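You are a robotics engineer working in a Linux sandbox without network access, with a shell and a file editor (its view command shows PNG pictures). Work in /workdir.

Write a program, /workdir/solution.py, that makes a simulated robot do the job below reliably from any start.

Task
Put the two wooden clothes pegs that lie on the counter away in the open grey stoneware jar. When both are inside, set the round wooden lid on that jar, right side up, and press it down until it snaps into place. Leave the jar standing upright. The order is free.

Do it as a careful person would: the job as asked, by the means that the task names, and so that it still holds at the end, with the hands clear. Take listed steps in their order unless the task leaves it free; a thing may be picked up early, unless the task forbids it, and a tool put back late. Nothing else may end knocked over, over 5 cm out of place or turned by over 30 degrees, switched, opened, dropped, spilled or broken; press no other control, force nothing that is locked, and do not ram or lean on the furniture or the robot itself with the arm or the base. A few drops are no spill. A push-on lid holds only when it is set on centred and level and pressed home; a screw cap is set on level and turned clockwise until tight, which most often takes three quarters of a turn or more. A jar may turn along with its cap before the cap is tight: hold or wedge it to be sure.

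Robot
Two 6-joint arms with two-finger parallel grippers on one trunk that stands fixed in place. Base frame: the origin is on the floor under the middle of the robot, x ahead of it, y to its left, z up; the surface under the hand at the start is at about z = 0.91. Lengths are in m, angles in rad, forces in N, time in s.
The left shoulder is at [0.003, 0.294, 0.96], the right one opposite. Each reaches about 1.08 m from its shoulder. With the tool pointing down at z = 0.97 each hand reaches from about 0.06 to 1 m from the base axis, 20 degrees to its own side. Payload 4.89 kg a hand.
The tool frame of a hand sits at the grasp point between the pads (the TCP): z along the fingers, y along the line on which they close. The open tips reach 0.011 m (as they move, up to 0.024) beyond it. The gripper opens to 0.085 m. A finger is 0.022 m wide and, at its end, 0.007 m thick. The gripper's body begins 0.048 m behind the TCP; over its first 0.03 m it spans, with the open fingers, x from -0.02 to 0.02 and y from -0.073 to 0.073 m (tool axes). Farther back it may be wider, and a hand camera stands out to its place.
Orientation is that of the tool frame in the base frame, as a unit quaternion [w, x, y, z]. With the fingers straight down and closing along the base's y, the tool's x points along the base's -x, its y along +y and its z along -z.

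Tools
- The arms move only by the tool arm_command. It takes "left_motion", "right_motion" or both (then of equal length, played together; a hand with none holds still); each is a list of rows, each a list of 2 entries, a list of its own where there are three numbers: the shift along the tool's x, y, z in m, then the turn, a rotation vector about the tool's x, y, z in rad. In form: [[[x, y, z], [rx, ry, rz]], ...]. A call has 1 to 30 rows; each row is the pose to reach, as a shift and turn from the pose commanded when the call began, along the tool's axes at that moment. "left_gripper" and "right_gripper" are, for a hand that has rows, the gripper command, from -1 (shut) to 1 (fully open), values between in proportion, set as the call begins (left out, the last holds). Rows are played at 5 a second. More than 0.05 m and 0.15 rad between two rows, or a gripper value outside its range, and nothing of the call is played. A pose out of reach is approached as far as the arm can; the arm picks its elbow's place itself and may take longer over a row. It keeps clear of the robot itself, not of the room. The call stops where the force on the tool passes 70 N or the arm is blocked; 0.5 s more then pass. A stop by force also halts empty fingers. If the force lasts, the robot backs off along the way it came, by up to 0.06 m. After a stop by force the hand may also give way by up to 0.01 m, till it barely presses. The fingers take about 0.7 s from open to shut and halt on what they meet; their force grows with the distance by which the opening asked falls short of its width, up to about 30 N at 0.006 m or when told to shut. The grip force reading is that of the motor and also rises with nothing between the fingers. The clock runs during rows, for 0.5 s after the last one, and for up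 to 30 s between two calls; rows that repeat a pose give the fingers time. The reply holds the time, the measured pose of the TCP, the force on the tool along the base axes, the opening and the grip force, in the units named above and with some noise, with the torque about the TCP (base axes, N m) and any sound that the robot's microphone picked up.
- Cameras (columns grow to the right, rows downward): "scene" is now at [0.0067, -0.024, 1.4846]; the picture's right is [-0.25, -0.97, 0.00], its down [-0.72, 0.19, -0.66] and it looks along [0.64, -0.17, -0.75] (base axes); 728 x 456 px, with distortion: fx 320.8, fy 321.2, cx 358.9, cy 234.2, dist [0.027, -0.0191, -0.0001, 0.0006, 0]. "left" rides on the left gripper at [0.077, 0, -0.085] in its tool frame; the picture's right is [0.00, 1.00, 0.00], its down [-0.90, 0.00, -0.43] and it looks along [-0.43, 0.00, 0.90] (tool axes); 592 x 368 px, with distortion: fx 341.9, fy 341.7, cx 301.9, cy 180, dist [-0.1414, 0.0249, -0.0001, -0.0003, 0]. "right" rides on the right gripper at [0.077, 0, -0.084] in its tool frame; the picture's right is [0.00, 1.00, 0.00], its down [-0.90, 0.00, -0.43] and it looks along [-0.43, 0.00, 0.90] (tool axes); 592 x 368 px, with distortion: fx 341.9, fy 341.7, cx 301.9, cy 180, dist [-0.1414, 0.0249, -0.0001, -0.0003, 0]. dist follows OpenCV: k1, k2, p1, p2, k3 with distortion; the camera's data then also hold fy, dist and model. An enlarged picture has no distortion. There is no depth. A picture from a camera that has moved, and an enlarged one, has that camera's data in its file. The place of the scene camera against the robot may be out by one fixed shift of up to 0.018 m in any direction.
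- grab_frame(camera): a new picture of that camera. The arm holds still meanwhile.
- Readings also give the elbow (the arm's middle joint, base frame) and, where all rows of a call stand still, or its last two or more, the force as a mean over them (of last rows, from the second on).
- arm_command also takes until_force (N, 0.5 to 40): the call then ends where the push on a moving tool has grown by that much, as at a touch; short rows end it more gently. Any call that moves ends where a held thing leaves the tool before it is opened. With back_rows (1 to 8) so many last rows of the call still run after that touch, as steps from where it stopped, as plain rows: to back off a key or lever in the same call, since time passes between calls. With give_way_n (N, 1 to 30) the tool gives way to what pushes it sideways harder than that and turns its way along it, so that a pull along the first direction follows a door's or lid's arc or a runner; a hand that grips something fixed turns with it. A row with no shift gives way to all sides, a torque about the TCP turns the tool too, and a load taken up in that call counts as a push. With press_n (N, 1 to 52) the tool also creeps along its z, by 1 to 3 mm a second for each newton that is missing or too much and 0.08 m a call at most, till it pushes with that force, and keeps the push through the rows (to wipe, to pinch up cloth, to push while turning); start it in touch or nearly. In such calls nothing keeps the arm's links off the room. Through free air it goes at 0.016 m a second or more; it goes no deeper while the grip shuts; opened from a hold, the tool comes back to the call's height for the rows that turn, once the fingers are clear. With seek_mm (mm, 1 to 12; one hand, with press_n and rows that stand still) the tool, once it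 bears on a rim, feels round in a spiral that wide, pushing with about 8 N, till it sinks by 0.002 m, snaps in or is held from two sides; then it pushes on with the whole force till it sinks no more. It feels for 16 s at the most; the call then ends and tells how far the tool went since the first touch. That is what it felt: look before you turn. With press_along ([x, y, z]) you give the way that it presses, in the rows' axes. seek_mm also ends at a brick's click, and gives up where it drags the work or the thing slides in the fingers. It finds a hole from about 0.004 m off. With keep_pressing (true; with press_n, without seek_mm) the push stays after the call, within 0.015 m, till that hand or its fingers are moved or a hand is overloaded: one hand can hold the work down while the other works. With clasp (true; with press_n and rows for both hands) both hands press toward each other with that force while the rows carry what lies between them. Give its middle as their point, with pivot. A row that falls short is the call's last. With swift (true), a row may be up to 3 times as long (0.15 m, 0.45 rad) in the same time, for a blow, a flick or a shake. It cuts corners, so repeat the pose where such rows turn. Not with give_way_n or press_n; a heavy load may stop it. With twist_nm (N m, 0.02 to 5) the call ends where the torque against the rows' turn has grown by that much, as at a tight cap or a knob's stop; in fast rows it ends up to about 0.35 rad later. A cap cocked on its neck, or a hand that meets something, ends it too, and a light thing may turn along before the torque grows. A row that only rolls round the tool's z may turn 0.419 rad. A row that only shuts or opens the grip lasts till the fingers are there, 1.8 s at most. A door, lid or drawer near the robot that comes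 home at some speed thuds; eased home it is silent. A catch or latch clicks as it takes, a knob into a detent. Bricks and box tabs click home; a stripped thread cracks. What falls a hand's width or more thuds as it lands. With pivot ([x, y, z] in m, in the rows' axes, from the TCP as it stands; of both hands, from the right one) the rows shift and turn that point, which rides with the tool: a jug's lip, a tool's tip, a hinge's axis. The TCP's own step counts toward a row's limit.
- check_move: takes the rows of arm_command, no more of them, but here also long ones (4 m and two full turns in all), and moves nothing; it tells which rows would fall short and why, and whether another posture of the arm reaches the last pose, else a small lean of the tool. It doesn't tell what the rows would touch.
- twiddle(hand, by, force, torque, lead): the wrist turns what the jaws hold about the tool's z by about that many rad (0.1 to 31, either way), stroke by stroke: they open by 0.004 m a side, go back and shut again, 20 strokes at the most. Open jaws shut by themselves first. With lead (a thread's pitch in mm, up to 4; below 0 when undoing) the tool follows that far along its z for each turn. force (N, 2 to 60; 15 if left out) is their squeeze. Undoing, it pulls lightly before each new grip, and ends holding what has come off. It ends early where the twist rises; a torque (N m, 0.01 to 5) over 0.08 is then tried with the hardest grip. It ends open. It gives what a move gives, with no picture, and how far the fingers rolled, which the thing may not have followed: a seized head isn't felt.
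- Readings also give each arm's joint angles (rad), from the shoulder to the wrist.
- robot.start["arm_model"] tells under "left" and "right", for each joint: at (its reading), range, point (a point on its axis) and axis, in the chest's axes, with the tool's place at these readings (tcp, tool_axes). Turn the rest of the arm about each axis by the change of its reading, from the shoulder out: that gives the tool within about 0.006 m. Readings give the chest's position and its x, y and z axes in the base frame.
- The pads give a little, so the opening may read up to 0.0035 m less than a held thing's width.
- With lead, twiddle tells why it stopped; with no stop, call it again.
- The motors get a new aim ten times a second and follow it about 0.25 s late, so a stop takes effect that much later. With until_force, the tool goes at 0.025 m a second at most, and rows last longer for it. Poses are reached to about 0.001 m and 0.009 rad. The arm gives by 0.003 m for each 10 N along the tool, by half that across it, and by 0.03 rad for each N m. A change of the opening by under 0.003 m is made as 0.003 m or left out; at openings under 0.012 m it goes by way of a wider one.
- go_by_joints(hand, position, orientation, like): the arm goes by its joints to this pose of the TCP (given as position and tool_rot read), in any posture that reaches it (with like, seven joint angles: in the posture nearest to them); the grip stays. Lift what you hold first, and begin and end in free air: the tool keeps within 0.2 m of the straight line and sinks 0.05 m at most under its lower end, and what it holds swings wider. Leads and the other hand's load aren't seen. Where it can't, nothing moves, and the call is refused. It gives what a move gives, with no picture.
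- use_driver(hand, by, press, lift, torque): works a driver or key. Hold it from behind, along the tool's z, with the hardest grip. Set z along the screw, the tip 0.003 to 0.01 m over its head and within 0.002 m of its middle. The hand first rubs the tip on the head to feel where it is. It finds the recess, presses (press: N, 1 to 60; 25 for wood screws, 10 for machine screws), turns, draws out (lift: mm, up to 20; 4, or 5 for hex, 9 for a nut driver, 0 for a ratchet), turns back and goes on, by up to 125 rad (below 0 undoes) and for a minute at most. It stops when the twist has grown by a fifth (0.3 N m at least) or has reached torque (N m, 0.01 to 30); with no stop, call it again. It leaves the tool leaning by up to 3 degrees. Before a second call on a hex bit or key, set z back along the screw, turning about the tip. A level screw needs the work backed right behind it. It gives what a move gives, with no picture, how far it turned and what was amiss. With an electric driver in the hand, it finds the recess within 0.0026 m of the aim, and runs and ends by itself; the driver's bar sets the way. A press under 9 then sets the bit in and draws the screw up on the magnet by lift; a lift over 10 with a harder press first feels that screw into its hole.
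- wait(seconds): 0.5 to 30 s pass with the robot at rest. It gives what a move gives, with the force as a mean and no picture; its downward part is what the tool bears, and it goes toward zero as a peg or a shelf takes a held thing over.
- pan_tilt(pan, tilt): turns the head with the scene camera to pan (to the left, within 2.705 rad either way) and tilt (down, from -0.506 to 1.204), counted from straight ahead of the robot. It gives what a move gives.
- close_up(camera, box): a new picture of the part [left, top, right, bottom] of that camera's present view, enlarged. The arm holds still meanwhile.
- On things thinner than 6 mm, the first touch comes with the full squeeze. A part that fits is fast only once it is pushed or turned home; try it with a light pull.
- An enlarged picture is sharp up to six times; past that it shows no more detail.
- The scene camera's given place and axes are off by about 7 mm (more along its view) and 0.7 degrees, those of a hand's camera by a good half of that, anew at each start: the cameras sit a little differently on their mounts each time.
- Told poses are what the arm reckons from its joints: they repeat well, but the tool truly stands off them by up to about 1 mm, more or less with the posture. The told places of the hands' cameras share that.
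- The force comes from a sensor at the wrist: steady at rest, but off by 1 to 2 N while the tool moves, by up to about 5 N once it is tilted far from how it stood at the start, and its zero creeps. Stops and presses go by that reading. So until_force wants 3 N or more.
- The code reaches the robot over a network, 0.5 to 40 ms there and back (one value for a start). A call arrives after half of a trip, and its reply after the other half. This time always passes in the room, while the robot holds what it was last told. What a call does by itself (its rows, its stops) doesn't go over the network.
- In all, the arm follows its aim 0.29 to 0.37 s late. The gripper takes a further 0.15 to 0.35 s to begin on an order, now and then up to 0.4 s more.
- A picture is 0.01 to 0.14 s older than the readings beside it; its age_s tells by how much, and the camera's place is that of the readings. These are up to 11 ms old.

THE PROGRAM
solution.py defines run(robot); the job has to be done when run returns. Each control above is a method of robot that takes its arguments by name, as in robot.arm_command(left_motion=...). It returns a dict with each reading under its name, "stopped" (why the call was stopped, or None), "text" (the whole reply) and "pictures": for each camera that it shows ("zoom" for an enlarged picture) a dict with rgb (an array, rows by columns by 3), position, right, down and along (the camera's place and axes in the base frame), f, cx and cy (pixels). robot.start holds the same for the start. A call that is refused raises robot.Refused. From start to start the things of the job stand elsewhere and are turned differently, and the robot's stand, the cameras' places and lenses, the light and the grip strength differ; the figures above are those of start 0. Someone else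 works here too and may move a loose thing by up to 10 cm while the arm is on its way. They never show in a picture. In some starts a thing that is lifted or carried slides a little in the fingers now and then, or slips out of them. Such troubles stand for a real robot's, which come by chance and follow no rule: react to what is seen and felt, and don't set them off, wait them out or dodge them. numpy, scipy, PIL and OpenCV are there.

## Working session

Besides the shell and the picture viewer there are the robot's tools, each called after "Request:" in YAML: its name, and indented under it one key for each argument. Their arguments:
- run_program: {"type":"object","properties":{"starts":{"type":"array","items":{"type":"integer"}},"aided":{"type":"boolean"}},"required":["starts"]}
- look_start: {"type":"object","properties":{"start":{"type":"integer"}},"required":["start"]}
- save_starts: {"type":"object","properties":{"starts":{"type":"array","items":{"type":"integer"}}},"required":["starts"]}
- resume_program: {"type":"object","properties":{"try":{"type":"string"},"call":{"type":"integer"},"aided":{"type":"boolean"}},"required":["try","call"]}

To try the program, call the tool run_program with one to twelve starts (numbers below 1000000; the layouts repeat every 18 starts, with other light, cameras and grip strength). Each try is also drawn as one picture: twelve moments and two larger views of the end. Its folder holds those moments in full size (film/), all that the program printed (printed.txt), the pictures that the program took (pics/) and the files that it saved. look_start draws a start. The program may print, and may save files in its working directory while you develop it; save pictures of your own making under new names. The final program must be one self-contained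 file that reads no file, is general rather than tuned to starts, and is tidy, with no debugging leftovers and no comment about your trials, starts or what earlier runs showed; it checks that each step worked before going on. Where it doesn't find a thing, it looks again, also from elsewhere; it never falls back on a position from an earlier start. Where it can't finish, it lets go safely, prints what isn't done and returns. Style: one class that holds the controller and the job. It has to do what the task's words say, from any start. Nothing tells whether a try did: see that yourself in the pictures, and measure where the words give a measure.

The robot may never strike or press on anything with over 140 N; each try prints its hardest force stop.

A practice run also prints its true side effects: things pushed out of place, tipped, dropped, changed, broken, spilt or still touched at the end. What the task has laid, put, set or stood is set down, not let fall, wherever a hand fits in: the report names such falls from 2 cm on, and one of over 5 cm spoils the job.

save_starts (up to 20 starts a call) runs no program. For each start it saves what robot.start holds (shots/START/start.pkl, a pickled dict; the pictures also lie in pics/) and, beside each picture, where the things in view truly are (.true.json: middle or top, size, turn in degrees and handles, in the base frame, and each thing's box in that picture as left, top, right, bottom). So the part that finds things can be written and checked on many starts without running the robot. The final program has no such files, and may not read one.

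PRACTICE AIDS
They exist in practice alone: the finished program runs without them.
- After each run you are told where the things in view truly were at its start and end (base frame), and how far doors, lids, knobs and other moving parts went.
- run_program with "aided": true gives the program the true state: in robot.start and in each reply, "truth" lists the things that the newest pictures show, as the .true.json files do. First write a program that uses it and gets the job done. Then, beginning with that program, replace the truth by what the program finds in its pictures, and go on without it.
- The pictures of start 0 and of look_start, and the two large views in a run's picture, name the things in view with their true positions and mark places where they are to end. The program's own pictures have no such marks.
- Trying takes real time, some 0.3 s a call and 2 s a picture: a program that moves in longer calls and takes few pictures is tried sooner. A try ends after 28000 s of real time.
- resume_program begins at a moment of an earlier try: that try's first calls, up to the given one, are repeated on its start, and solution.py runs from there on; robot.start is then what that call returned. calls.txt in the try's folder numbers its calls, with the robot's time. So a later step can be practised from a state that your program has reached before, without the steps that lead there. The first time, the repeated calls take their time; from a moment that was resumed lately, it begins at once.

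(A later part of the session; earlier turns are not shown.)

```bash
cd /workdir && cat src/3vision.py
```

```text
    # ------------------------------------------------------------------ pictures

    @staticmethod
    def project(picture, points):
        """Pixel columns and rows of points in the base frame; far outside for those behind the lens."""
        axes = np.array([picture["right"], picture["down"], picture["along"]])
        local = (np.asarray(points) - picture["position"]) @ axes.T
        depth = np.maximum(local[..., 2], 1e-6)
        x, y = local[..., 0] / depth, local[..., 1] / depth
        r2 = x * x + y * y
        k1, k2, p1, p2, k3 = picture.get("dist", np.zeros(5))
        gain = 1 + r2 * (k1 + r2 * (k2 + r2 * k3))
        u = picture["f"] * (x * gain + 2 * p1 * x * y + p2 * (r2 + 2 * x * x))
        v = picture.get("fy", picture["f"]) * (y * gain + p1 * (r2 + 2 * y * y) + 2 * p2 * x * y)
        pixels = np.stack([u + picture["cx"], v + picture["cy"]], -1)
        return np.where((r2 < 4)[..., None], pixels, -1e3)

    def sample(self, picture, points):
        """The colours at a 2-D array of points, and which of the points are in view."""
        pixels = self.project(picture, points).astype(np.float32)
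        rows, columns = picture["rgb"].shape[:2]
        seen = np.all((pixels >= 0) & (pixels <= [columns - 1, rows - 1]), axis=-1)
        colours = cv2.remap(picture["rgb"].astype(np.float32), pixels, None, cv2.INTER_LINEAR,
                            borderMode=cv2.BORDER_REPLICATE)
        return colours, seen

    def plan_view(self, picture, centre, half, cell):
        """The picture laid on the level plane through centre: its points, colours and part in view."""
        x, y = (np.arange(-h, h + cell / 2, cell) for h in np.broadcast_to(half, 2))
        points = np.stack(np.meshgrid(x, y, 0.0, indexing="ij"), -1)[:, :, 0] + centre
        return (points, *self.sample(picture, points))

    @staticmethod
    def woodiness(colours, dark=25.0):
        """How yellow the colours are, which sets pale wood off from red-brown and grey."""
        return colours @ np.float32([-0.4, 1.4, -1.0]) / (colours.mean(-1) + dark)

    @staticmethod
    def peaks(score, least, apart, most):
        """Indices of the highest cells of a score map that lie some cells apart."""
        score, found = score.astype(np.float32), []
        while len(found) < most and score.max() >= least:
            row, column = np.unravel_index(score.argmax(), score.shape)
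            found.append((row, column))
            cv2.circle(score, (int(column), int(row)), int(apart), -1.0, -1)
        return found

    @staticmethod
    def ring_score(image, seen, radius, faint):
        """For each cell, how well the edges at that radius (in cells) run round it, from -1 to 1."""
        image = cv2.GaussianBlur(image, (0, 0), 1.0)
        down, across = np.gradient(image)
        weight = seen / (cv2.GaussianBlur(down ** 2 + across ** 2, (0, 0), 1.0) + faint ** 2)
        reach = int(radius) + 5
        row, column = np.mgrid[-reach:reach + 1, -reach:reach + 1]
        ring = np.exp(-0.5 * ((np.hypot(row, column) - radius) / 1.2) ** 2)
        angle = 2 * np.arctan2(column, row)
        parts = ((down ** 2 - across ** 2, np.cos(angle)), (2 * down * across, np.sin(angle)))
        return sum(cv2.filter2D(np.float32(field * weight), -1, np.float32(ring * wave / ring.sum()),
                                borderType=cv2.BORDER_CONSTANT) for field, wave in parts)

    def spot_jars(self, picture, around, half, least=0.3):
        """Rough middles of grey rings with the size and height of the jar's rim, likeliest first."""
        cell = 0.002
        points, colours, seen = self.plan_view(picture, [*around[:2], RIM], np.add(half, 0.07), cell)
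        score = self.ring_score(np.log(colours.mean(-1) + 20), seen, (JAR_RADIUS - JAR_WALL / 2) / cell, 0.03)
        wood = self.woodiness(colours)
        score[cv2.medianBlur(np.uint8(wood > np.median(wood) + 0.2), 31) > 0] = 0
        return [(points[at], score[at]) for at in self.peaks(score, least, 0.05 / cell, 3)]

    def spot_lids(self, picture, around, half, top, least=0.1):
        """Rough middles of wooden discs of the lid's size at the height top, likeliest first."""
        cell = 0.003
        points, colours, seen = self.plan_view(picture, [*around[:2], top], np.add(half, 0.08), cell)
        wood = self.woodiness(colours)
        wood = (wood - np.median(wood)) * seen
        distance = np.hypot(*np.mgrid[-28:29, -28:29]) * cell
        disc, surround = distance < LID_RADIUS, abs(distance - LID_RADIUS - 0.012) < 0.012
        contrast = cv2.filter2D(wood, -1, np.float32(disc / disc.sum() - surround / surround.sum()))
        score = contrast * np.clip(2 * self.ring_score(wood, seen, LID_RADIUS / cell, 0.02), 0.5, 1)
        return [(points[at], score[at]) for at in self.peaks(score, least, 0.08 / cell, 3)]

    def spot_pegs(self, picture, around, half, least=0.03):
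        """Rough middles and headings of wooden bars of a peg's size on the counter, likeliest first."""
        cell = 0.002
        points, colours, seen = self.plan_view(picture, [*around[:2], COUNTER + 0.7 * PEG_HEIGHT], half, cell)
        wood = self.woodiness(colours, 100.0)
        x, y = np.mgrid[-26:27, -26:27] * cell
        headings, scores = np.arange(0, np.pi, np.pi / 18), []
        for heading in headings:
            along, across = x * np.cos(heading) + y * np.sin(heading), y * np.cos(heading) - x * np.sin(heading)

            def patch(at_along, at_across, half_length, half_width):
                box = (np.clip((half_length - abs(along - at_along)) / cell + 0.5, 0, 1)
                       * np.clip((half_width - abs(across - at_across)) / cell + 0.5, 0, 1))
                return cv2.filter2D(wood, -1, np.float32(box / box.sum()))

            body = np.minimum(patch(-0.017, 0, 0.017, 0.006), patch(0.017, 0, 0.017, 0.006))
            surround = [patch(0, -0.014, 0.034, 0.003), patch(0, 0.014, 0.034, 0.003),
                        patch(-0.044, 0, 0.003, 0.006), patch(0.044, 0, 0.003, 0.006)]
            scores.append((body - 0.4 * np.max(surround, 0) - 0.6 * np.mean(surround, 0)) * seen)
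        score, best = np.max(scores, 0), np.argmax(scores, 0)
        return [(points[at], headings[best[at]], score[at]) for at in self.peaks(score, least, 0.035 / cell, 6)]

    def fit_circle(self, picture, centre, radius, strength, search):
        """Fit a level circle to the edge that strength(colours) falls across, going outward.

        Gives its middle on the plane of the guess, its apparent radius, and the share of it that was seen.
        """
        centre, step = np.array(centre, float), 0.00025
        angles = np.linspace(0, 2 * np.pi, 180, endpoint=False)
        rays = np.stack([np.cos(angles), np.sin(angles), 0 * angles], -1)
        for span in (search, 0.004, 0.002):
            radii = radius + np.arange(-span - 0.002, span + 0.002, step)
            colours, seen = self.sample(picture, centre + rays[:, None] * radii[:, None])
            fall = -np.gradient(cv2.GaussianBlur(strength(colours), (0, 0), sigmaX=2.0, sigmaY=0.8), axis=1)[:, 8:-8]
            best = fall.argmax(1)
            sharp = seen.all(1) & (fall.max(1) > 0.01) & (best > 0) & (best < fall.shape[1] - 1)
            if sharp.sum() < 20:
                return centre, radius, 0.0
            edge = (centre + rays * radii[best + 8, None])[sharp, :2]
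            fit = least_squares(lambda circle: np.linalg.norm(edge - circle[:2], axis=1) - circle[2],
                                [*centre[:2], np.median(radii[best + 8][sharp])], loss="cauchy", f_scale=span / 8)
            centre[:2], radius = fit.x[:2], fit.x[2]
        return centre, radius, np.sum(abs(fit.fun) < 0.0007) / len(angles)

    def see_jar(self, picture, around, half=0.12, share=0.4):
        """The middle of the jar's rim in a hand's picture and its apparent radius, or None."""
        for guess, _ in self.spot_jars(picture, around, half, 0.15):
            centre, radius, seen = self.fit_circle(picture, guess, JAR_RADIUS,
                                                   lambda colours: np.log(colours[..., 1] + 20), 0.006)
            if seen > share and abs(radius / JAR_RADIUS - 1) < 0.06:
                return centre, radius
        return None

    def see_lid(self, picture, around, half=0.12):
        """The middle of the lid's top in a hand's picture, its height taken from its size, or None."""
        for guess, _ in self.spot_lids(picture, around, half, around[2], 0.06):
            centre, radius, seen = self.fit_circle(picture, guess, LID_RADIUS,
                                                   lambda colours: 4 * self.woodiness(colours, 100.0), 0.014)
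            if seen > 0.45 and abs(radius / LID_RADIUS - 1) < 0.25:
                return picture["position"] + (centre - picture["position"]) * LID_RADIUS / radius
        return None

    def see_peg(self, picture, around, half=0.17):
        """The peg nearest a place in a hand's picture: its middle and the heading of its forked end, or None."""
        along, across = np.mgrid[-0.044:0.0441:0.001, -0.014:0.0141:0.0005]
        length = np.clip((PEG_LENGTH / 2 - abs(along)) / 0.002 + 0.5, 0, 1)
        outline = length * np.clip((0.0064 + 0.025 * along - abs(across)) / 0.0015 + 0.5, 0, 1)
        fork = np.clip((0.0016 + 0.1 * along - abs(across)) / 0.0015 + 0.5, 0, 1) * (along > -0.002)
        shape = (outline * (1 - fork)).ravel()

        def mismatch(peg):
            points = (np.array([peg[0], peg[1], COUNTER + PEG_HEIGHT]) + along[..., None] * self.toward(peg[2])
                      + across[..., None] * self.toward(peg[2] + np.pi / 2))
            wood = self.woodiness(self.sample(picture, points)[0], 300.0).ravel()
            return -np.mean((wood - wood.mean()) * shape) / (wood.std() * shape.std() + 1e-9)

        found = []
        for middle, heading, _ in self.spot_pegs(picture, around, half)[:4]:
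            starts = [np.array([*middle[:2], heading + turn]) for turn in (0, np.pi)]
            spread = np.vstack([np.zeros(3), np.diag([0.003, 0.003, 0.1])])
            fits = [minimize(mismatch, start, method="Nelder-Mead",
                             options={"initial_simplex": start + spread, "xatol": 1e-3, "fatol": 1e-3})
                    for start in starts]
            fit = min(fits, key=lambda each: each.fun)
            self.note("peg fit", fit.x, [f.fun for f in fits])
            if fit.fun < -0.6:
                found.append((np.array([*fit.x[:2], COUNTER]), self.wrap(fit.x[2])))
        found.sort(key=lambda peg: self.apart(peg[0], around))
        self.pegs = found[1:] + [peg for peg in self.pegs if all(self.apart(peg[0], new[0]) > 0.03 for new in found)]
        return found[0] if found else None

    def count_stowed(self, picture):
        """How many pegs' worth of wood a picture from above shows on the jar's floor."""
        cell = 0.001
        points, colours, seen = self.plan_view(picture, [*self.jar[:2], COUNTER + 0.018], 0.06, cell)
        floor = seen & (np.linalg.norm(points[..., :2] - self.jar[:2], axis=-1) < JAR_RADIUS)
        wood = self.woodiness(cv2.GaussianBlur(colours, (0, 0), 1.0))[floor]
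        return np.sum(wood > np.median(wood) + 0.06) * cell ** 2 / 0.0008

    # ------------------------------------------------------------------ looking

    def note(self, *what):
        pass

    def picture(self, camera):
        """A new picture, with the camera's place put right as far as that is known."""
        picture = dict(self.robot.grab_frame(camera=camera)["pictures"][camera])
        if camera == "scene":
            error = self.scene_error
        else:
            error = self.measured(camera)[1] @ self.lens_error.get(camera, np.zeros(3))
        picture["position"] = np.array(picture["position"]) + error
        return picture

    def look_down(self, hand, point, height, headings=None):
        """A picture by a hand's camera from straight above a point, or None if it can't get there."""
        lens = np.array([point[0], point[1], height])
        if headings is None:
            headings = self.aim[hand][3] + np.radians([0, 45, -45, 90, -90, 135, -135, 180])
        goals = [self.pose_with(self.lens[hand], lens, heading, 0.3) for heading in headings]
        self.park(OTHER[hand])
        if not self.travel(hand, goals, min(TRAVEL_HEIGHT, goals[0][2])):
            return None
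        self.shift([hand], 0.0)
        return self.picture(hand)

    def calibrate(self, hand, around):
        """Look at the jar with the hand turned three ways, which tells where jar and camera truly are."""
        self.grip(hand, FULL_OPENING)
        for _ in range(3):
            self.lens_error.pop(hand, None)
            terms, values = [], []
            for heading in SIDE[hand] * np.radians([100, 185, 270]):
                picture = self.look_down(hand, around, RIM + 0.22, heading + np.radians([0, 25, -25]))
                sight = picture and self.see_jar(picture, around, share=0.55)
                if not sight:
                    return False
                around, radius = sight
                apparent = picture["position"] + (around - picture["position"]) * JAR_RADIUS / radius
                terms.append(np.hstack([np.eye(3)[:, :2], -self.measured(hand)[1]]))
                values.append(apparent - RIM * UP)
            terms, values = np.vstack(terms), np.concatenate(values)
            best = np.linalg.lstsq(terms, values, rcond=None)[0]
            self.note("calibration", hand, best, terms @ best - values)
            if abs(terms @ best - values).max() < 0.0025:
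                self.jar, self.lens_error[hand] = np.array([*best[:2], RIM]), best[2:]
                return True
        return False

    def views(self):
        """Pictures of the counter, first by the head and then, for as long as is asked, by the hands."""
        self.park(*HANDS)
        for pan in (0.0, -0.45, 0.45):
            if abs(self.state["head pan, tilt"] - np.array([pan, 0.9])).max() > 0.02:
                self.state = self.robot.pan_tilt(pan=pan, tilt=0.9)
            yield self.picture("scene")
            self.park(*HANDS)
        for x, y in ((0.68, -0.1), (0.5, -0.4), (0.36, -0.12), (0.68, 0.15), (0.42, 0.3)):
            picture = self.look_down(self.nearer_hand((x, y)), (x, y), COUNTER + 0.45)
            if picture:
                yield picture

    @staticmethod
    def nearer_hand(point):
        return "left" if point[1] > 0.1 else "right"

    def measure_jar(self, hand, around):
        """Measure the jar from above a place; tells if it is there."""
        if hand not in self.lens_error:
            return self.calibrate(hand, around)
        for _ in range(3):
            picture = self.look_down(hand, around, RIM + 0.22)
            sight = picture and self.see_jar(picture, around, share=0.5)
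            if not sight:
                return False
            self.jar = sight[0]
            if self.apart(self.jar, around) < 0.02:
                self.wood_in_jar = self.count_stowed(picture)
                return True
            around = self.jar
        return False

    def find_jar(self, hand):
        """Measure the jar where it was, or else wherever it has got to."""
        if self.jar is not None and self.measure_jar(hand, self.jar):
            return
        for picture in self.views():
            for guess, _ in self.spot_jars(picture, REACH_MIDDLE, REACH_HALF)[:2]:
                if self.measure_jar(hand, guess):
                    if not self.scene_error.any() and self.apart(self.jar, guess) < 0.04:
                        self.scene_error = self.jar - guess
                    return
        raise RuntimeError("the open jar isn't to be seen standing on the counter")

    def glance(self, picture):
        """Note from the head's picture if the jar or the lid has been moved; tells if so."""
        moved = False
        for guess, _ in self.spot_jars(picture, self.jar, 0.13, 0.58)[:1]:
            if self.apart(guess, self.jar) > 0.02:
                self.jar, moved = guess, True
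        around, half = (REACH_MIDDLE, REACH_HALF) if self.lid is None else (self.lid, 0.2)
        for guess, _ in self.spot_lids(picture, around, half, COUNTER + LID_HEIGHT, 0.14)[:1]:
            if self.lid is None or self.apart(guess, self.lid) > 0.025:
                self.lid, moved = guess, True
        return moved
```

```bash
cd /workdir && cat src/4pegs.py src/5lid.py dev/wrap.py
```

```text
    # ------------------------------------------------------------------ the pegs

    def find_peg(self):
        """A peg on the counter as a hand's camera sees it, or None."""
        tried = []
        for index, picture in enumerate(self.views()):
            if index == 0:
                self.glance(picture)
            spots = self.spot_pegs(picture, REACH_MIDDLE, REACH_HALF)
            spots.sort(key=lambda spot: -spot[2] * (0.4 if spot[0][0] > self.clutter_from + 0.1 else 1.0))
            self.pegs = [spot[:2] for spot in spots[:PEG_COUNT - self.stowed]]
            fresh = [spot[0] for spot in spots if all(self.apart(spot[0], old) > 0.05 for old in tried)]
            for guess in fresh[:2]:
                tried.append(guess)
                peg = self.measure_peg(guess)
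                if peg:
                    return peg
        return None

    def measure_peg(self, guess):
        """Look at a peg from above, or from as nearly above as a hand gets."""
        hand = self.nearer_hand(guess)
        for share in (0.0, 0.2, 0.4):
            picture = self.look_down(hand, guess + share * (self.jar - guess), RIM + 0.17)
            if picture:
                return self.see_peg(picture, guess)
        return None

    def peg_grasp(self, peg, along, turn, lean, opening):
        """The pose whose finger tips, just clear of the counter, meet at a place along the peg."""
        middle, heading = peg
        tips = middle + self.toward(heading) * along + UP * (0.0015 + FINGER_HALF_WIDTH * abs(np.sin(lean)))
        held = PEG_LENGTH if opening == FULL_OPENING else 0.0
        return self.pose_with(UP * self.tip_length(held), tips, heading + turn, lean)

    def choose_grasp(self, peg, styles, margins):
        """The first hand and style of grasp by which the peg can be reached, or None."""
        first = self.nearer_hand(peg[0])
        for margin in margins:
            for hand in (first, OTHER[first]):
                for style in styles:
                    grasp, opening = self.peg_grasp(peg, *style), style[-1]
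                    if self.room(self.hand_balls(grasp, opening)) < margin:
                        continue
                    self.park(OTHER[hand])
                    if self.plan(hand, grasp, opening=opening, margin=margin) is not None:
                        return hand, style
        return None

    def holds_peg(self, hand):
        return 0.005 < self.opening(hand) < PEG_LENGTH + 0.004

    def take_peg(self, peg, hand, style):
        """Grip a peg, looking at it again from just above, and lift it a little; tells if it is held."""
        if hand not in self.lens_error:
            self.find_jar(hand)
        self.grip(hand, style[-1])
        grasp = self.peg_grasp(peg, *style)
        if not self.travel(hand, [self.shifted(grasp, UP * 0.15)]):
            return False
        if self.glance(self.picture("scene")):
            return False
        for height in (0.04, 0.0):
            self.shift([hand], 0.0)
            seen = self.see_peg(self.picture(hand), peg[0], 0.09)
            if seen is None or self.apart(seen[0], peg[0]) > 0.02 or abs(np.sin(seen[1] - peg[1])) > 0.25:
                return False
            peg = seen[0], peg[1] + self.wrap(2 * (seen[1] - peg[1])) / 2
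            short = self.descend({hand: self.shifted(self.peg_grasp(peg, *style), UP * height)})
            if short > 0.004:
                return False
        if short > 0:
            self.shift([hand], UP * 0.001)
        self.grip(hand, 0.0)
        return self.holds_peg(hand) and not self.shift([hand], UP * 0.014, step=0.007) and self.holds_peg(hand)

    def carry_low(self, hand, goal):
        """Carry a peg just over the counter to a pose if the way is free; tells if that was tried."""
        short = self.wrap(goal[3] - self.aim[hand][3])
        for turn in (short, short - np.copysign(2 * np.pi, short)):
            end = np.array([*goal[:3], self.aim[hand][3] + turn, goal[4]])
            path = self.follow(hand, [end], PEG_LENGTH, 0.012)
            if path is not None:
                self.play({hand: path})
                return True
        return False

    def lay_peg_handy(self, peg):
        """Take an awkward peg any way that fits and lay it on a free spot, turned for a slanting grip."""
        styles = [(0.0, turn, lean, opening) for lean in np.radians([0, 20, -20, 35, 50])
                  for turn, opening in ((0, 0.034), (np.pi, 0.034))]
        styles += [(0.0, turn, lean, FULL_OPENING) for lean in np.radians([0, 20, -20, 35, 50])
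                   for turn in (np.pi / 2, -np.pi / 2)]
        choice = self.choose_grasp(peg, styles, (0.012, 0.002))
        if choice is None:
            raise RuntimeError("a peg lies where the fingers can't get at it")
        hand, style = choice
        if not self.take_peg(peg, hand, style):
            return
        spots = [np.array([self.clutter_from - back, y, COUNTER])
                 for back in (0.1, 0.15, 0.2) for y in np.arange(-0.24, 0.1, 0.04)]
        spots = [spot for spot in spots if all(self.apart(spot, post) > post[3] + 0.065 for post in self.posts())]
        for spot in sorted(spots, key=lambda spot: self.apart(spot, peg[0]) + 2 * self.apart(spot, (0.45, -0.15))):
            for heading in sorted(np.radians([130, 165, 200]), key=lambda way: abs(self.wrap(way - peg[1]))):
                slanting = self.peg_grasp((spot, heading), -0.023, 0.0, np.radians(50), 0.034)
                if self.room(self.hand_balls(slanting, 0.034)) < 0.015:
                    continue
                down = self.peg_grasp((spot, heading), *style)
                above = self.shifted(down, UP * 0.014)
                if self.carry_low(hand, above) or self.travel(hand, [above]) or not self.holds_peg(hand):
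                    if self.holds_peg(hand):
                        self.descend({hand: down}, 4.0)
                    self.grip(hand, style[-1])
                    return
        self.set_peg_back(hand)

    def set_peg_back(self, hand):
        """Put a peg that is held just over the counter down again."""
        self.descend({hand: self.shifted(self.aim[hand], -UP * 0.015)}, 4.0)
        self.grip(hand, min(FULL_OPENING, self.opening(hand) + 0.02))

    def hang_peg_into_jar(self, hand):
        """Lower the held peg, forked end first, to the jar's floor and let go; tells if that was done."""
        pose = self.aim[hand]
        way = (self.jar - pose[:3]) * [1, 1, 0]
        if np.linalg.norm(way) > 0.22:
            self.carry_low(hand, self.shifted(pose, way * (1 - 0.19 / np.linalg.norm(way))))
        headings = sorted(np.radians([90, 135, 180, 225, 270]), key=lambda way: abs(self.wrap(way - pose[3])))

        def inside(heading):
            """The knuckles are wider than the mouth: they come down to just over it, across its middle."""
            return self.pose_with(-UP * 0.032, self.jar, heading, np.radians(-10))

        for _ in range(5):
            if not self.holds_peg(hand):
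                return False
            if not self.travel(hand, [self.shifted(inside(heading), UP * 0.145) for heading in headings]):
                continue
            self.shift([hand], 0.0)
            before, sight = self.jar, self.see_jar(self.picture(hand), self.jar)
            if not sight:
                self.find_jar(hand)
                continue
            self.jar = sight[0]
            if self.apart(self.jar, before) > 0.01 or not self.holds_peg(hand):
                continue
            goal = inside(self.aim[hand][3])
            self.move({hand: self.shifted(goal, UP * 0.12)})
            short = self.descend({hand: goal}, 4.0)
            if short < 0.03 and self.holds_peg(hand):
                if short > 0:
                    self.shift([hand], UP * 0.003)
                self.grip(hand, 0.019)
                self.rise([hand], RIM + 0.03, 0.015)
                return True
            self.rise([hand])
        raise RuntimeError("a peg can't be brought into the jar")

    def stow_pegs(self):
        """Take each peg slantwise by its nose, so that it hangs far enough below the fingers to be set down."""
        styles = [(-0.023, 0.0, lean, 0.034) for lean in np.radians([50, 42])]
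        for _ in range(16):
            if self.stowed >= PEG_COUNT:
                self.pegs = []
                return
            peg = self.find_peg()
            if peg is None:
                raise RuntimeError("no further peg is to be seen on the counter")
            choice = self.choose_grasp(peg, styles, (0.012,))
            if choice is None:
                self.lay_peg_handy(peg)
            elif self.take_peg(peg, *choice):
                hand = choice[0]
                released = self.hang_peg_into_jar(hand)
                self.rise([hand])
                self.grip(hand, FULL_OPENING)
                self.find_jar(hand)
                self.note("wood in jar", released, self.wood_in_jar)
                self.stowed += released
        raise RuntimeError("the pegs couldn't be got into the jar")

    # ------------------------------------------------------------------ the lid

    def measure_lid(self, guess):
        """Measure the lid from above a place; tells if it is there."""
        hand = "left" if guess[1] > -0.1 else "right"
        for _ in range(3):
            picture = self.look_down(hand, guess, max(RIM + 0.17, guess[2] + 0.22))
            sight = self.see_lid(picture, guess) if picture else None
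            if sight is None:
                return False
            self.lid, guess, near = sight, sight, self.apart(sight, guess) < 0.03
            if near:
                return True
        return False

    def find_lid(self):
        """Measure the lid where it was, or else wherever it has got to, on the counter or on the jar."""
        if self.lid is not None and self.measure_lid(self.lid):
            return
        for picture in self.views():
            spots = self.spot_lids(picture, REACH_MIDDLE, REACH_HALF, COUNTER + LID_HEIGHT, 0.07)[:2]
            spots += self.spot_lids(picture, self.jar, 0.08, RIM + LID_HEIGHT, 0.07)[:1]
            if any(self.measure_lid(guess) for guess, _ in sorted(spots, key=lambda spot: -spot[1])):
                return
        raise RuntimeError("the lid isn't to be seen lying flat")

    def clasp_poses(self, top, axis, gap):
        """Both open hands with their four finger tips at the lid's edge, or that gap away from it."""
        reach = np.sqrt(LID_RADIUS ** 2 - (FULL_OPENING / 2) ** 2) + gap
        corner = np.array([FINGER_HALF_WIDTH, 0.0, self.tip_length(FULL_OPENING)])
        headings = {hand: axis - SIDE[hand] * np.pi / 2 for hand in HANDS}
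        return {hand: self.pose_with(corner, top - UP * 0.009 - self.toward(heading) * reach, heading, CLASP_LEAN)
                for hand, heading in headings.items()}

    def clasp_axes(self):
        """Turns of the clasp that leave the hands room beside the jar, the best first."""
        rated = []
        lid, self.lid = self.lid, None
        for axis in np.radians(np.arange(-60, 61, 5)):
            balls = [self.hand_balls(pose, FULL_OPENING) for gap in (0.0, 0.016)
                     for pose in self.clasp_poses(lid, axis, gap).values()]
            room = min(self.room(each) for each in balls)
            if room > 0.003 or lid[2] > RIM:
                rated.append((min(room, 0.02) - 0.01 * abs(axis), axis))
        self.lid = lid
        return [axis for _, axis in sorted(rated, reverse=True)]

    def clasp_middle(self):
        return np.mean([self.measured(hand)[0] for hand in HANDS], axis=0)

    def squeeze(self):
        """The force with which the hands press on what lies between them."""
        return np.mean([-self.force(hand) @ self.toward(self.aim[hand][3]) for hand in HANDS]) - self.idle_squeeze

    def close_in(self, distance, **options):
        return self.move({hand: self.shifted(self.aim[hand], self.toward(self.aim[hand][3]) * distance)
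                          for hand in HANDS}, **options)

    def tighten(self):
        """Close the hands in until they press firmly on the lid; tells if they do."""
        poses = self.clasp_poses(self.lid, 0.0, -0.006)
        for _ in range(14):
            missing = CLASP_FORCE - self.squeeze()
            if missing < 2.5:
                return True
            if self.apart(*(self.measured(hand)[0] for hand in HANDS)) < self.apart(*poses.values()):
                break
            self.close_in(min(0.002, 0.00025 * missing), dwell=1)
        return False

    def let_go_of_lid(self):
        self.close_in(-0.005, step=0.002)
        self.close_in(-0.013, step=0.007)
        self.rise(HANDS)

    def carry_lid(self, shift, step=0.02):
        """Shift both hands together; tells if they still hold the lid."""
        count = int(np.ceil(np.linalg.norm(shift) / 0.08))
        for _ in range(count):
            self.shift(HANDS, shift / count, step=step)
            if self.squeeze() < 3.0 or not self.tighten():
                return False
        return True

    def clasp_lid(self):
        """Take the lid, which is wider than one gripper opens, between both hands; tells if they hold it."""
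        if abs(self.lid[2] - COUNTER - LID_HEIGHT) < 0.007:
            self.lid[2] = COUNTER + LID_HEIGHT
        for axis in self.clasp_axes()[::2]:
            above = self.clasp_poses(np.array([*self.lid[:2], TRAVEL_HEIGHT]), axis, 0.02)
            if all(self.travel(hand, [above[hand]]) for hand in HANDS):
                poses = self.clasp_poses(self.lid, axis, 0.0)
                if self.in_reach({hand: [pose] for hand, pose in poses.items()}):
                    break
        else:
            raise RuntimeError("the two hands can't get at the lid")
        if self.lid[2] < RIM and self.glance(self.picture("scene")):
            return False
        for height in (0.04, 0.0):
            self.shift(HANDS, 0.0)
            sight = self.see_lid(self.picture("left"), self.lid)
            if sight is None or self.apart(sight, self.lid) > 0.012:
                return False
            self.lid[:2] = sight[:2]
            if self.descend(self.clasp_poses(self.lid + UP * height, axis, 0.014)) > 0.003:
                return False
        self.idle_squeeze = 0.0
        self.idle_squeeze = self.squeeze()
        self.close_in(0.012, step=0.004)
        return self.tighten()

    def load(self):
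        """The force on both hands together and its torque about the middle between them."""
        middle = self.clasp_middle()
        torque = sum(np.cross(self.measured(hand)[0] - middle, self.force(hand)) + self.state[hand + "_ft_torque"]
                     for hand in HANDS)
        return np.concatenate([sum(self.force(hand) for hand in HANDS), torque])

    def level_over_jar(self, height):
        """Bring both hands to one height, with their middle over the jar's."""
        across = (self.jar - self.clasp_middle()) * [1, 1, 0]
        self.move({hand: self.shifted(self.aim[hand], across + UP * (height - self.measured(hand)[0][2]))
                   for hand in HANDS}, step=0.005, dwell=2)

    def sight_jar_past_lid(self, height):
        """Hold the lid beside the jar, where the hands' cameras see the rim past it; tells if it is still held."""
        sideways = self.toward(self.aim["left"][3] + np.pi / 2)
        for _ in range(4):
            side = np.copysign(0.1, (self.clasp_middle() - self.jar) @ sideways)
            if not self.carry_lid([*self.jar[:2], height] + side * sideways - self.clasp_middle()):
                return False
            sights = [self.see_jar(self.picture(hand), self.jar, share=0.25) for hand in HANDS]
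            self.note("jar past lid", sights)
            sights = [sight[0] for sight in sights if sight]
            if not sights:
                if not self.glance(self.picture("scene")):
                    break
            elif self.apart(np.mean(sights, axis=0), self.jar) > 0.004:
                self.jar = np.mean(sights, axis=0)
            else:
                break
        return True

    def set_lid_on(self):
        """Carry the clasped lid over the jar and lower its plug into the mouth; tells if it went in."""
        on_rim = self.clasp_middle()[2] - self.lid[2] + RIM + LID_HEIGHT
        if not self.carry_lid(UP * 0.01, 0.004):
            return False
        for _ in range(3):
            if not (self.carry_lid(UP * (on_rim + 0.016 - self.clasp_middle()[2]))
                    and self.sight_jar_past_lid(on_rim + 0.016)
                    and self.carry_lid((self.jar - self.clasp_middle()) * [1, 1, 0])):
                return False
            self.lid = self.jar + UP * LID_HEIGHT
            for _ in range(6):
                self.level_over_jar(on_rim + 0.004)
                if self.squeeze() < 3.0:
                    return False
                free = self.load()
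                self.shift(HANDS, -UP * (0.007 + LID_PLUG), step=0.001, dwell=1, until_force=3.5)
                borne = self.load() - free
                depth = on_rim - self.clasp_middle()[2]
                self.note("lowered", depth, borne, self.squeeze())
                if depth > 0.005:
                    return True
                self.tighten()
                caught = np.array([-borne[4], borne[3], 0.0])
                self.jar = self.jar - 0.0015 * caught / (np.linalg.norm(caught) + 1e-6)
        return False

    def press_lid(self):
        """Press the lid home if it lies in the mouth; tells if it snapped in and sits at the right height."""
        hand = self.nearer_hand(self.jar)
        home = RIM + LID_HEIGHT - LID_PLUG + self.tip_length(0.03)
        self.park(OTHER[hand])
        self.grip(hand, 0.03)
        if not self.travel(hand, [np.array([*self.lid[:2], home + 0.03, heading, 0.0])
                                  for heading in (self.aim[hand][3], np.pi)]):
            return False
        self.descend({hand: self.shifted(self.aim[hand], -UP * 0.034)}, 4.0)
        self.note("touch", self.measured(hand)[0][2] - home)
        if abs(self.measured(hand)[0][2] - home - 0.001) < 0.004:
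            for force in (20, 35, 52):
                self.shift([hand], 0.0, dwell=6, press_n=force)
                if any("snap" in sound for sound in self.heard):
                    break
        proud = self.measured(hand)[0][2] - home
        self.note("pressed", proud, self.heard)
        self.adopt_measured(hand)
        self.rise([hand])
        self.grip(hand, FULL_OPENING)
        return any("snap" in sound for sound in self.heard) and abs(proud) < 0.003

    def close_jar(self):
        for hand in HANDS:
            self.grip(hand, FULL_OPENING)
        self.find_jar("left")
        for _ in range(10):
            self.find_lid()
            if self.lid[2] > RIM and self.apart(self.lid, self.jar) < 0.006 and self.press_lid():
                return
            if self.clasp_lid():
                self.set_lid_on()
            self.let_go_of_lid()
        raise RuntimeError("the lid didn't snap into place")

    # ------------------------------------------------------------------ the job

    def run(self):
        try:
            self.find_jar("right")
            self.clutter_from = self.jar[0]
            self.stow_pegs()
            self.close_jar()
            print("Done: both pegs are in the jar and its lid has snapped into place.")
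        except (RuntimeError, self.robot.Refused) as trouble:
            print(f"Not done: {trouble}. {self.stowed} of {PEG_COUNT} pegs are in the jar; its lid isn't pressed home.")
        self.park(*HANDS)


def run(robot):
    PegsIntoJar(robot).run()


# ---- development logging (not part of the final program)
import pickle, time, traceback
np.set_printoptions(precision=4, suppress=True, linewidth=200, legacy='1.25')
LOG = []
class Spy:
    def __init__(s, r):
        s.r = r; s.start = r.start; s.Refused = r.Refused; s.n = 0; s.truth = r.start.get('truth', []); s.clock = 0; s.job = None
    def log(s, *a):
        LOG.append('[%d %.0fs] ' % (s.n, s.clock) + ' '.join('%.4f' % x if isinstance(x, float) else str(x) for x in a))
    def tr(s):
        return ' | '.join('%s %s y%d t%d' % (t['name'][-3:], t['centre'], t['yaw'], t['tilt']) for t in s.truth if t['name'] in ('lid', 'stoneware jar', 'clothes peg') and 'centre' in t and 'yaw' in t and 'tilt' in t)
    def __getattr__(s, name):
        def call(**k):
            s.n += 1
            rep = getattr(s.r, name)(**k)
            s.truth = rep.get('truth', s.truth); s.clock = rep.get('clock', s.clock)
            if rep['stopped'] or rep.get('heard'): s.log('   !', (rep['stopped'] or '')[:75], rep.get('heard') or '', rep.get('left_grip_width'), rep.get('right_grip_width'))
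            if name == 'check_move' and 'fall short' in rep['text']: s.log('   check', rep['text'][rep['text'].find('('):][:70])
            if name == 'arm_command': CALLS.append((s.n, {a: rep[a] for a in rep if a != 'text'}))
            return rep
        return call
CALLS = []
class Dev(PegsIntoJar):
    def note(s, *a): s.robot.log('  #', *a)
    def picture(s, c):
        p = super().picture(c)
        pickle.dump(dict(pic={k: v for k, v in p.items() if k != 'rgb'}, png=cv2.imencode('.png', p['rgb'][..., ::-1])[1], truth=s.robot.truth, by=[f.name for f in traceback.extract_stack() if f.name in PegsIntoJar.__dict__], jar=s.jar, lid=s.lid, stowed=s.stowed, aim=s.aim.get(c)), open('p%03d_%s.pkl' % (s.robot.n, c), 'wb'))
        return p
def traced(name, truth):
    f = getattr(PegsIntoJar, name)
    def g(s, *a, **k):
        r = f(s, *a, **k)
        s.robot.log(name, *[x for x in a if isinstance(x, str)], '->', r, *(['jar', s.jar, 'lid', s.lid, 'TRUE', s.robot.tr()] if truth else []))
        return r
    setattr(Dev, name, g)
for n in 'find_jar find_peg take_peg lay_peg_handy hang_peg_into_jar find_lid clasp_lid set_lid_on press_lid drag_lid turn_lid_over'.split():
    if hasattr(PegsIntoJar, n): traced(n, True)
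for n in 'choose_grasp see_jar see_lid glance count_stowed carry_low'.split():
    if hasattr(PegsIntoJar, n): traced(n, False)
def run(robot):
    spy = Spy(robot); t = time.process_time()
    try:
        job = Dev(spy)
        (TEST if 'TEST' in globals() else Dev.run)(job)
    except Exception:
        spy.log(traceback.format_exc()); print(traceback.format_exc()[-600:])
    finally:
        spy.log('cpu', time.process_time() - t)
        open('log.txt', 'w').write('\n'.join(LOG) + '\n'); pickle.dump(CALLS, open('calls.pkl', 'wb'))
```

```bash
cd /workdir && ls runs; cut -c1-220 runs/011_start0/log.txt | sed -n 1,95p
```

```text
002_start0
003_start0
004_start0
005_start0
006_start0
007_start0
008_start0
009_start13
011_start0
[10 10s] see_jar -> (array([ 0.6192, -0.0132,  1.032 ]), 0.05427431043579348)
[15 18s] see_jar -> (array([ 0.6145, -0.008 ,  1.032 ]), 0.054156217743655304)
[19 22s] see_jar -> (array([ 0.6196, -0.0048,  1.032 ]), 0.05413220433298939)
[19 22s]   # calibration right [ 0.6187 -0.0092 -0.0026 -0.0011 -0.0064] [ 0.0001 -0.     -0.0004 -0.      0.0001  0.0001 -0.     -0.0001  0.0002]
[19 22s] find_jar right -> None jar [ 0.6187 -0.0092  1.032 ] lid None TRUE peg [0.465, 0.02, 0.915] y-70 t0 | peg [0.424, -0.381, 0.915] y47 t0 | jar [0.618, -0.01, 0.971] y55 t0 | lid [0.51, 0.2, 0.924] y-90 t0
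[22 25s] glance -> True
[26 30s]   # peg fit [0.4676 0.0228 1.9166] [-0.9259063897395927, -0.6027684579994377]
[26 30s] find_peg -> (array([0.4676, 0.0228, 0.91  ]), 1.916640596264723) jar [ 0.6187 -0.0092  1.032 ] lid [0.503  0.202  0.9375] TRUE peg [0.465, 0.02, 0.915] y-70 t0 | peg [0.424, -0.381, 0.915] y47 t0 | jar [0.618, -
[26 30s] choose_grasp -> None
[27 30s] choose_grasp -> ('right', (0.0, 0, 0.0, 0.034))
[31 34s] glance -> False
[33 35s]   # peg fit [0.4673 0.0234 1.9158] [-0.9153696187188601, -0.6037909338215632]
[36 42s]   # peg fit [0.4673 0.0219 1.9185] [-0.9112110473636976, -0.5630950590134398]
[39 46s] take_peg right -> True jar [ 0.6187 -0.0092  1.032 ] lid [0.503  0.202  0.9375] TRUE peg [0.464, 0.02, 0.929] y-70 t0 | peg [0.424, -0.381, 0.915] y47 t0 | jar [0.618, -0.01, 0.971] y55 t0 | lid [0.51, 0.2, 0.92
[41 48s] carry_low right -> True
[43 51s] lay_peg_handy -> None jar [ 0.6187 -0.0092  1.032 ] lid [0.503  0.202  0.9375] TRUE peg [0.468, -0.123, 0.915] y-50 t0 | peg [0.424, -0.381, 0.915] y47 t0 | jar [0.618, -0.01, 0.971] y55 t0 | lid [0.51, 0.2, 0.9
[47 55s] glance -> False
[51 59s]   # peg fit [ 0.4695 -0.1188  2.2573] [-0.9255717193726096, -0.6182977151463742]
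[51 59s] find_peg -> (array([ 0.4695, -0.1188,  0.91  ]), 2.2572950381040364) jar [ 0.6187 -0.0092  1.032 ] lid [0.503  0.202  0.9375] TRUE peg [0.468, -0.123, 0.915] y-50 t0 | peg [0.424, -0.381, 0.915] y47 t0 | jar [0.
[52 59s] choose_grasp -> ('right', (-0.023, 0.0, 0.8726646259971648, 0.034))
[55 62s] glance -> False
[57 63s]   # peg fit [ 0.4699 -0.1207  2.256 ] [-0.934047260903905, -0.6248763146295736]
[60 70s]   # peg fit [ 0.4702 -0.1206  2.2552] [-0.9476640714306855, -0.6136294721147063]
[63 75s] take_peg right -> True jar [ 0.6187 -0.0092  1.032 ] lid [0.503  0.202  0.9375] TRUE peg [0.467, -0.123, 0.929] y-51 t0 | peg [0.424, -0.381, 0.915] y47 t0 | jar [0.618, -0.01, 0.971] y55 t0 | lid [0.51, 0.2, 0.
[67 79s] see_jar -> (array([ 0.6184, -0.0099,  1.032 ]), 0.05477417674164869)
[71 88s] hang_peg_into_jar right -> True jar [ 0.6184 -0.0099  1.032 ] lid [0.503  0.202  0.9375] TRUE peg [0.617, -0.024, 0.919] y-43 t0 | peg [0.424, -0.381, 0.915] y47 t0 | jar [0.618, -0.01, 0.971] y55 t0 | lid [0.51
[77 94s] see_jar -> (array([ 0.6187, -0.0093,  1.032 ]), 0.055411303077837974)
[77 94s] count_stowed -> 0.9162
[77 94s] find_jar right -> None jar [ 0.6187 -0.0093  1.032 ] lid [0.503  0.202  0.9375] TRUE peg [0.617, -0.024, 0.919] y-43 t0 | peg [0.424, -0.381, 0.915] y47 t0 | jar [0.618, -0.01, 0.971] y55 t0 | lid [0.51, 0.2, 0.
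[77 94s]   # wood in jar True 0.9162
[80 97s] glance -> False
[84 101s]   # peg fit [ 0.4201 -0.3771  3.952 ] [-0.6126130341186955, -0.9367986705396179]
[84 101s] find_peg -> (array([ 0.4201, -0.3771,  0.91  ]), -2.331207746015675) jar [ 0.6187 -0.0093  1.032 ] lid [0.503  0.202  0.9375] TRUE peg [0.617, -0.024, 0.919] y-43 t0 | peg [0.424, -0.381, 0.915] y47 t0 | jar [0
[85 101s] choose_grasp -> ('right', (-0.023, 0.0, 0.8726646259971648, 0.034))
[89 108s] glance -> False
[91 108s]   # peg fit [ 0.4221 -0.3772  3.9498] [-0.6269676922954388, -0.9419438408121921]
[94 115s]   # peg fit [ 0.4222 -0.3762  3.9521] [-0.6145793818690629, -0.9455452850637807]
[96 119s] take_peg right -> False jar [ 0.6187 -0.0093  1.032 ] lid [0.503  0.202  0.9375] TRUE peg [0.617, -0.024, 0.919] y-43 t0 | peg [0.477, -0.425, 0.915] y46 t0 | jar [0.618, -0.01, 0.971] y55 t0 | lid [0.51, 0.2, 
[100 123s] glance -> False
[104 127s]   # peg fit [ 0.4735 -0.4217  3.9431] [-0.6410600589510664, -0.9443378642084042]
[104 127s] find_peg -> (array([ 0.4735, -0.4217,  0.91  ]), -2.340053040212542) jar [ 0.6187 -0.0093  1.032 ] lid [0.503  0.202  0.9375] TRUE peg [0.617, -0.024, 0.919] y-43 t0 | peg [0.477, -0.425, 0.915] y46 t0 | jar [
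[105 127s] choose_grasp -> ('right', (-0.023, 0.0, 0.8726646259971648, 0.034))
[109 132s] glance -> False
[111 132s]   # peg fit [ 0.4749 -0.421   3.9436] [-0.6228094734980874, -0.9427988537647508]
[114 139s]   # peg fit [ 0.4752 -0.4205  3.9424] [-0.6168349311786948, -0.9497309616594124]
[117 144s] take_peg right -> True jar [ 0.6187 -0.0093  1.032 ] lid [0.503  0.202  0.9375] TRUE peg [0.617, -0.024, 0.919] y-43 t0 | peg [0.476, -0.425, 0.929] y47 t0 | jar [0.618, -0.01, 0.971] y55 t0 | lid [0.51, 0.2, 
[117 144s] carry_low right -> False
[121 149s] see_jar -> (array([ 0.6193, -0.0088,  1.032 ]), 0.05512830889955794)
[125 158s] hang_peg_into_jar right -> True jar [ 0.6193 -0.0088  1.032 ] lid [0.503  0.202  0.9375] TRUE peg [0.619, -0.022, 0.919] y-49 t0 | peg [0.632, -0.011, 0.927] y39 t14 | jar [0.618, -0.01, 0.971] y55 t0 | lid [0
[131 165s] see_jar -> (array([ 0.6191, -0.0091,  1.032 ]), 0.05538201052503231)
[131 165s] count_stowed -> 1.6412
[131 165s] find_jar right -> None jar [ 0.6191 -0.0091  1.032 ] lid [0.503  0.202  0.9375] TRUE peg [0.619, -0.022, 0.919] y-49 t0 | peg [0.632, -0.011, 0.927] y39 t14 | jar [0.618, -0.01, 0.971] y55 t0 | lid [0.51, 0.2,
[131 165s]   # wood in jar True 1.6412
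[137 172s] see_jar -> (array([ 0.6209, -0.0084,  1.032 ]), 0.05402518714821323)
[144 180s] see_jar -> (array([ 0.621 , -0.0082,  1.032 ]), 0.053998827220811584)
[148 183s] see_jar -> None
[156 192s] see_jar -> (array([ 0.6212, -0.0092,  1.032 ]), 0.054048478183946994)
[161 200s] see_jar -> (array([ 0.6175, -0.0083,  1.032 ]), 0.05401938049062659)
[165 204s] see_jar -> (array([ 0.6171, -0.0104,  1.032 ]), 0.054042942785571264)
[165 204s]   # calibration left [ 0.6191 -0.0095  0.0009 -0.002  -0.006 ] [ 0.     -0.     -0.     -0.      0.      0.0001  0.      0.     -0.    ]
[165 204s] find_jar left -> None jar [ 0.6191 -0.0095  1.032 ] lid [0.503  0.202  0.9375] TRUE peg [0.619, -0.022, 0.919] y-49 t0 | peg [0.632, -0.011, 0.927] y39 t14 | jar [0.618, -0.01, 0.971] y55 t0 | lid [0.51, 0.2, 
[169 207s] see_lid -> [0.5104 0.2006 0.9388]
[169 207s] find_lid -> None jar [ 0.6191 -0.0095  1.032 ] lid [0.5104 0.2006 0.9388] TRUE peg [0.619, -0.022, 0.919] y-49 t0 | peg [0.632, -0.011, 0.927] y39 t14 | jar [0.618, -0.01, 0.971] y55 t0 | lid [0.51, 0.2, 0.924
[176 216s] glance -> False
[178 217s] see_lid -> [0.5104 0.2016 0.9397]
[181 225s] see_lid -> [0.5104 0.2011 0.9371]
[188 234s] clasp_lid -> True jar [ 0.6191 -0.0095  1.032 ] lid [0.5104 0.2011 0.9375] TRUE peg [0.619, -0.022, 0.919] y-49 t0 | peg [0.632, -0.011, 0.927] y39 t14 | jar [0.618, -0.01, 0.971] y55 t0 | lid [0.511, 0.201, 0
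[196 244s] see_jar -> (array([ 0.6209, -0.0096,  1.032 ]), 0.05477999203232771)
[197 244s] see_jar -> (array([ 0.621 , -0.0095,  1.032 ]), 0.05496247090469378)
[197 244s]   # jar past lid [(array([ 0.6209, -0.0096,  1.032 ]), 0.05477999203232771), (array([ 0.621 , -0.0095,  1.032 ]), 0.05496247090469378)]
[201 250s]    ! stopped in row 8 (right hand): the force on the tool changed by as much as   0.0857 0.0857
[201 250s]   # lowered 0.0008 [ 1.      1.3     0.2    -0.1511  0.1402 -0.035 ] 2.2488
[205 256s]    ! stopped in row 7 (right hand): the force on the tool changed by as much as   0.0857 0.0857
[205 256s]   # lowered 0.0007 [-0.1     1.      2.3    -0.1355 -0.0305 -0.0687] 2.1980
[209 261s]    ! stopped in row 7 (left hand): the force on the tool changed by as much as w  0.0857 0.0857
[209 261s]   # lowered 0.0007 [ 1.2     0.6     1.8    -0.2016  0.1705  0.106 ] 1.8963
[214 268s]    ! stopped in row 7 (left hand): the force on the tool changed by as much as w  0.0857 0.0857
[214 268s]   # lowered 0.0008 [ 0.5    -0.3     1.3     0.072   0.0305  0.0191] 2.2943
[218 273s]    ! stopped in row 8 (right hand): the force on the tool changed by as much as   0.0857 0.0857
[218 273s]   # lowered 0.0005 [-1.4    -0.2     0.8     0.0157 -0.1898 -0.0031] 2.4957
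[223 279s]    ! stopped in row 8 (right hand): the force on the tool changed by as much as   0.0857 0.0857
[223 279s]   # lowered 0.0006 [-0.1     0.6     0.1     0.0696 -0.0494  0.0893] 3.0945
[230 286s] see_jar -> (array([ 0.6156, -0.008 ,  1.032 ]), 0.05535859161318909)
[231 286s] see_jar -> (array([ 0.6145, -0.0082,  1.032 ]), 0.05470920435718726)
[231 286s]   # jar past lid [(array([ 0.6156, -0.008 ,  1.032 ]), 0.05535859161318909), (array([ 0.6145, -0.0082,  1.032 ]), 0.05470920435718726)]
[235 292s]    ! stopped in row 7 (right hand): the force on the tool changed by as much as   0.0860 0.0860
[235 292s]   # lowered 0.0006 [-0.6     1.      0.2    -0.0866 -0.1083 -0.0301] 2.8425
[239 298s]    ! stopped in row 8 (left hand): the force on the tool changed by as much as w  0.0860 0.0860
[239 298s]   # lowered 0.0006 [-1.4    -0.5     1.6    -0.0194 -0.0802 -0.1008] 2.9462
[243 303s]    ! stopped in row 7 (left hand): the force on the tool changed by as much as w  0.0860 0.0860
[243 303s]   # lowered 0.0001 [ 0.     -1.2     1.1     0.1187  0.0701  0.0531] 2.9916
[247 309s]    ! stopped in row 8 (left hand): the force on the tool changed by as much as w  0.0860 0.0860
[247 309s]   # lowered 0.0005 [ 1.1    -0.8     0.8     0.101   0.15    0.0733] 3.0420
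[251 314s]    ! stopped in row 7 (left hand): the force on the tool changed by as much as w  0.0860 0.0860
[251 314s]   # lowered 0.0003 [-0.6     0.4     1.     -0.0015 -0.0698 -0.0134] 3.0955
```

```bash
cd /workdir && sed -n 150,215p runs/011_start0/calls.txt | cut -c1-160; cat dev/base.py
```

```text
150 185.9 s arm_command
151 187.2 s pan_tilt
152 187.3 s grab_frame
153 187.5 s check_move
154 190.7 s arm_command
155 191.6 s arm_command
156 191.6 s grab_frame
157 191.8 s check_move
158 196.8 s arm_command
159 199.5 s arm_command
160 200.3 s arm_command
161 200.4 s grab_frame
162 200.4 s check_move
163 203.1 s arm_command
164 203.9 s arm_command
165 204.0 s grab_frame
166 204.1 s check_move
167 206.3 s arm_command
168 207.2 s arm_command
169 207.2 s grab_frame
170 207.3 s check_move
171 209.1 s arm_command
172 209.2 s check_move
173 214.2 s arm_command
174 215.9 s arm_command
175 215.9 s check_move
176 215.9 s grab_frame
177 216.8 s arm_command
178 216.9 s grab_frame
179 224.2 s arm_command
180 225.1 s arm_command
181 225.1 s grab_frame
182 227.4 s arm_command
183 228.8 s arm_command
184 229.9 s arm_command
185 230.9 s arm_command
186 232.0 s arm_command
187 233.1 s arm_command
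188 234.1 s arm_command
189 235.4 s arm_command
190 236.4 s arm_command
191 237.8 s arm_command
192 239.3 s arm_command
193 240.8 s arm_command
194 242.2 s arm_command
195 243.7 s arm_command
196 243.7 s grab_frame
197 243.8 s grab_frame
198 245.1 s arm_command
199 246.3 s arm_command
200 248.0 s arm_command
201 250.1 s arm_command
202 251.1 s arm_command
203 252.2 s arm_command
204 253.7 s arm_command
205 255.7 s arm_command
206 256.7 s arm_command
207 257.8 s arm_command
208 259.2 s arm_command
209 261.2 s arm_command
210 262.2 s arm_command
211 263.3 s arm_command
212 264.3 s arm_command
213 265.6 s arm_command
214 267.5 s arm_command
215 268.6 s arm_command
import numpy as np, cv2, pickle, time
from scipy.spatial.transform import Rotation as Rot, Slerp

DOWN = np.array([[-1.,0,0],[0,1,0],[0,0,-1]])
def rz(a): return Rot.from_rotvec([0,0,a]).as_matrix()
def rv(v): return Rot.from_rotvec(v).as_matrix()
class B:
    def __init__(s, robot):
        s.r=robot; s.last=robot.start; s.n=0; s.truth={}
        s.note(robot.start)
    def note(s,rep):
        if 'left_position' in rep: s.last=rep
        return rep
    def pose(s,h):
        q=s.last[h+'_tool_rot']
        return np.array(s.last[h+'_position']), Rot.from_quat([q[1],q[2],q[3],q[0]]).as_matrix()
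    def rows(s,h,p,R,n):
        p0,R0=s.pose(h)
        d=R0.T@(np.array(p)-p0); w=Rot.from_matrix(R0.T@R).as_rotvec() if R is not None else np.zeros(3)
        return [[(d*k/n).tolist(),(w*k/n).tolist()] for k in range(1,n+1)]
    def count(s,h,p,R,step):
        p0,R0=s.pose(h)
        a=0 if R is None else Rot.from_matrix(R0.T@R).magnitude()
        return max(1,int(np.ceil(max(np.linalg.norm(np.array(p)-p0)/step,a/0.14))))
    def move(s,goals,step=0.04,grip={},hold=0,**kw):
        while True:
            n=max(s.count(h,p,R,step) for h,(p,R) in goals.items())
            a={}
            for h,(p,R) in goals.items():
                rows=s.rows(h,p,R,n); a[h+'_motion']=(rows+[rows[-1]]*hold)[:30]
            for h,g in grip.items(): a[h+'_gripper']=g
            rep=s.note(s.r.arm_command(**a,**kw))
            if rep['stopped']: print('STOP',rep['stopped'])
            if n<=30 or rep['stopped']: return rep
    def go(s,h,p,R=None,g=None,**kw):
        return s.move({h:(p,R)},grip={} if g is None else {h:g},**kw)
    def grip(s,h,g,n=1):
        return s.note(s.r.arm_command(**{h+'_motion':[[[0,0,0],[0,0,0]]]*n,h+'_gripper':g}))
    def keep(s,name,rep):
        pickle.dump(dict(rep),open(name+'.pkl','wb')); return rep
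    def look(s,c,name):
        return s.keep(name,s.note(s.r.grab_frame(camera=c)))
    def zoom(s,c,box,name):
        return s.keep(name,s.note(s.r.close_up(camera=c,box=[int(b) for b in box])))
    def show(s,h,t=''):
        l=s.last
        print(t,h,'t',l['clock'],l[h+'_position'],l[h+'_tool_rot'],'F',l[h+'_wrist_force'],'T',l[h+'_ft_torque'],'w',l[h+'_grip_width'],l[h+'_finger_force'])
def proj(pic,P):
    R=np.array([pic['right'],pic['down'],pic['along']]); X=(np.atleast_2d(P)-pic['position'])@R.T
    K=np.array([[pic['f'],0,pic['cx']],[0,pic.get('fy',pic['f']),pic['cy']],[0,0,1]])
    return cv2.projectPoints(X,np.zeros(3),np.zeros(3),K,np.array(pic.get('dist',np.zeros(5)),float))[0][:,0]
```

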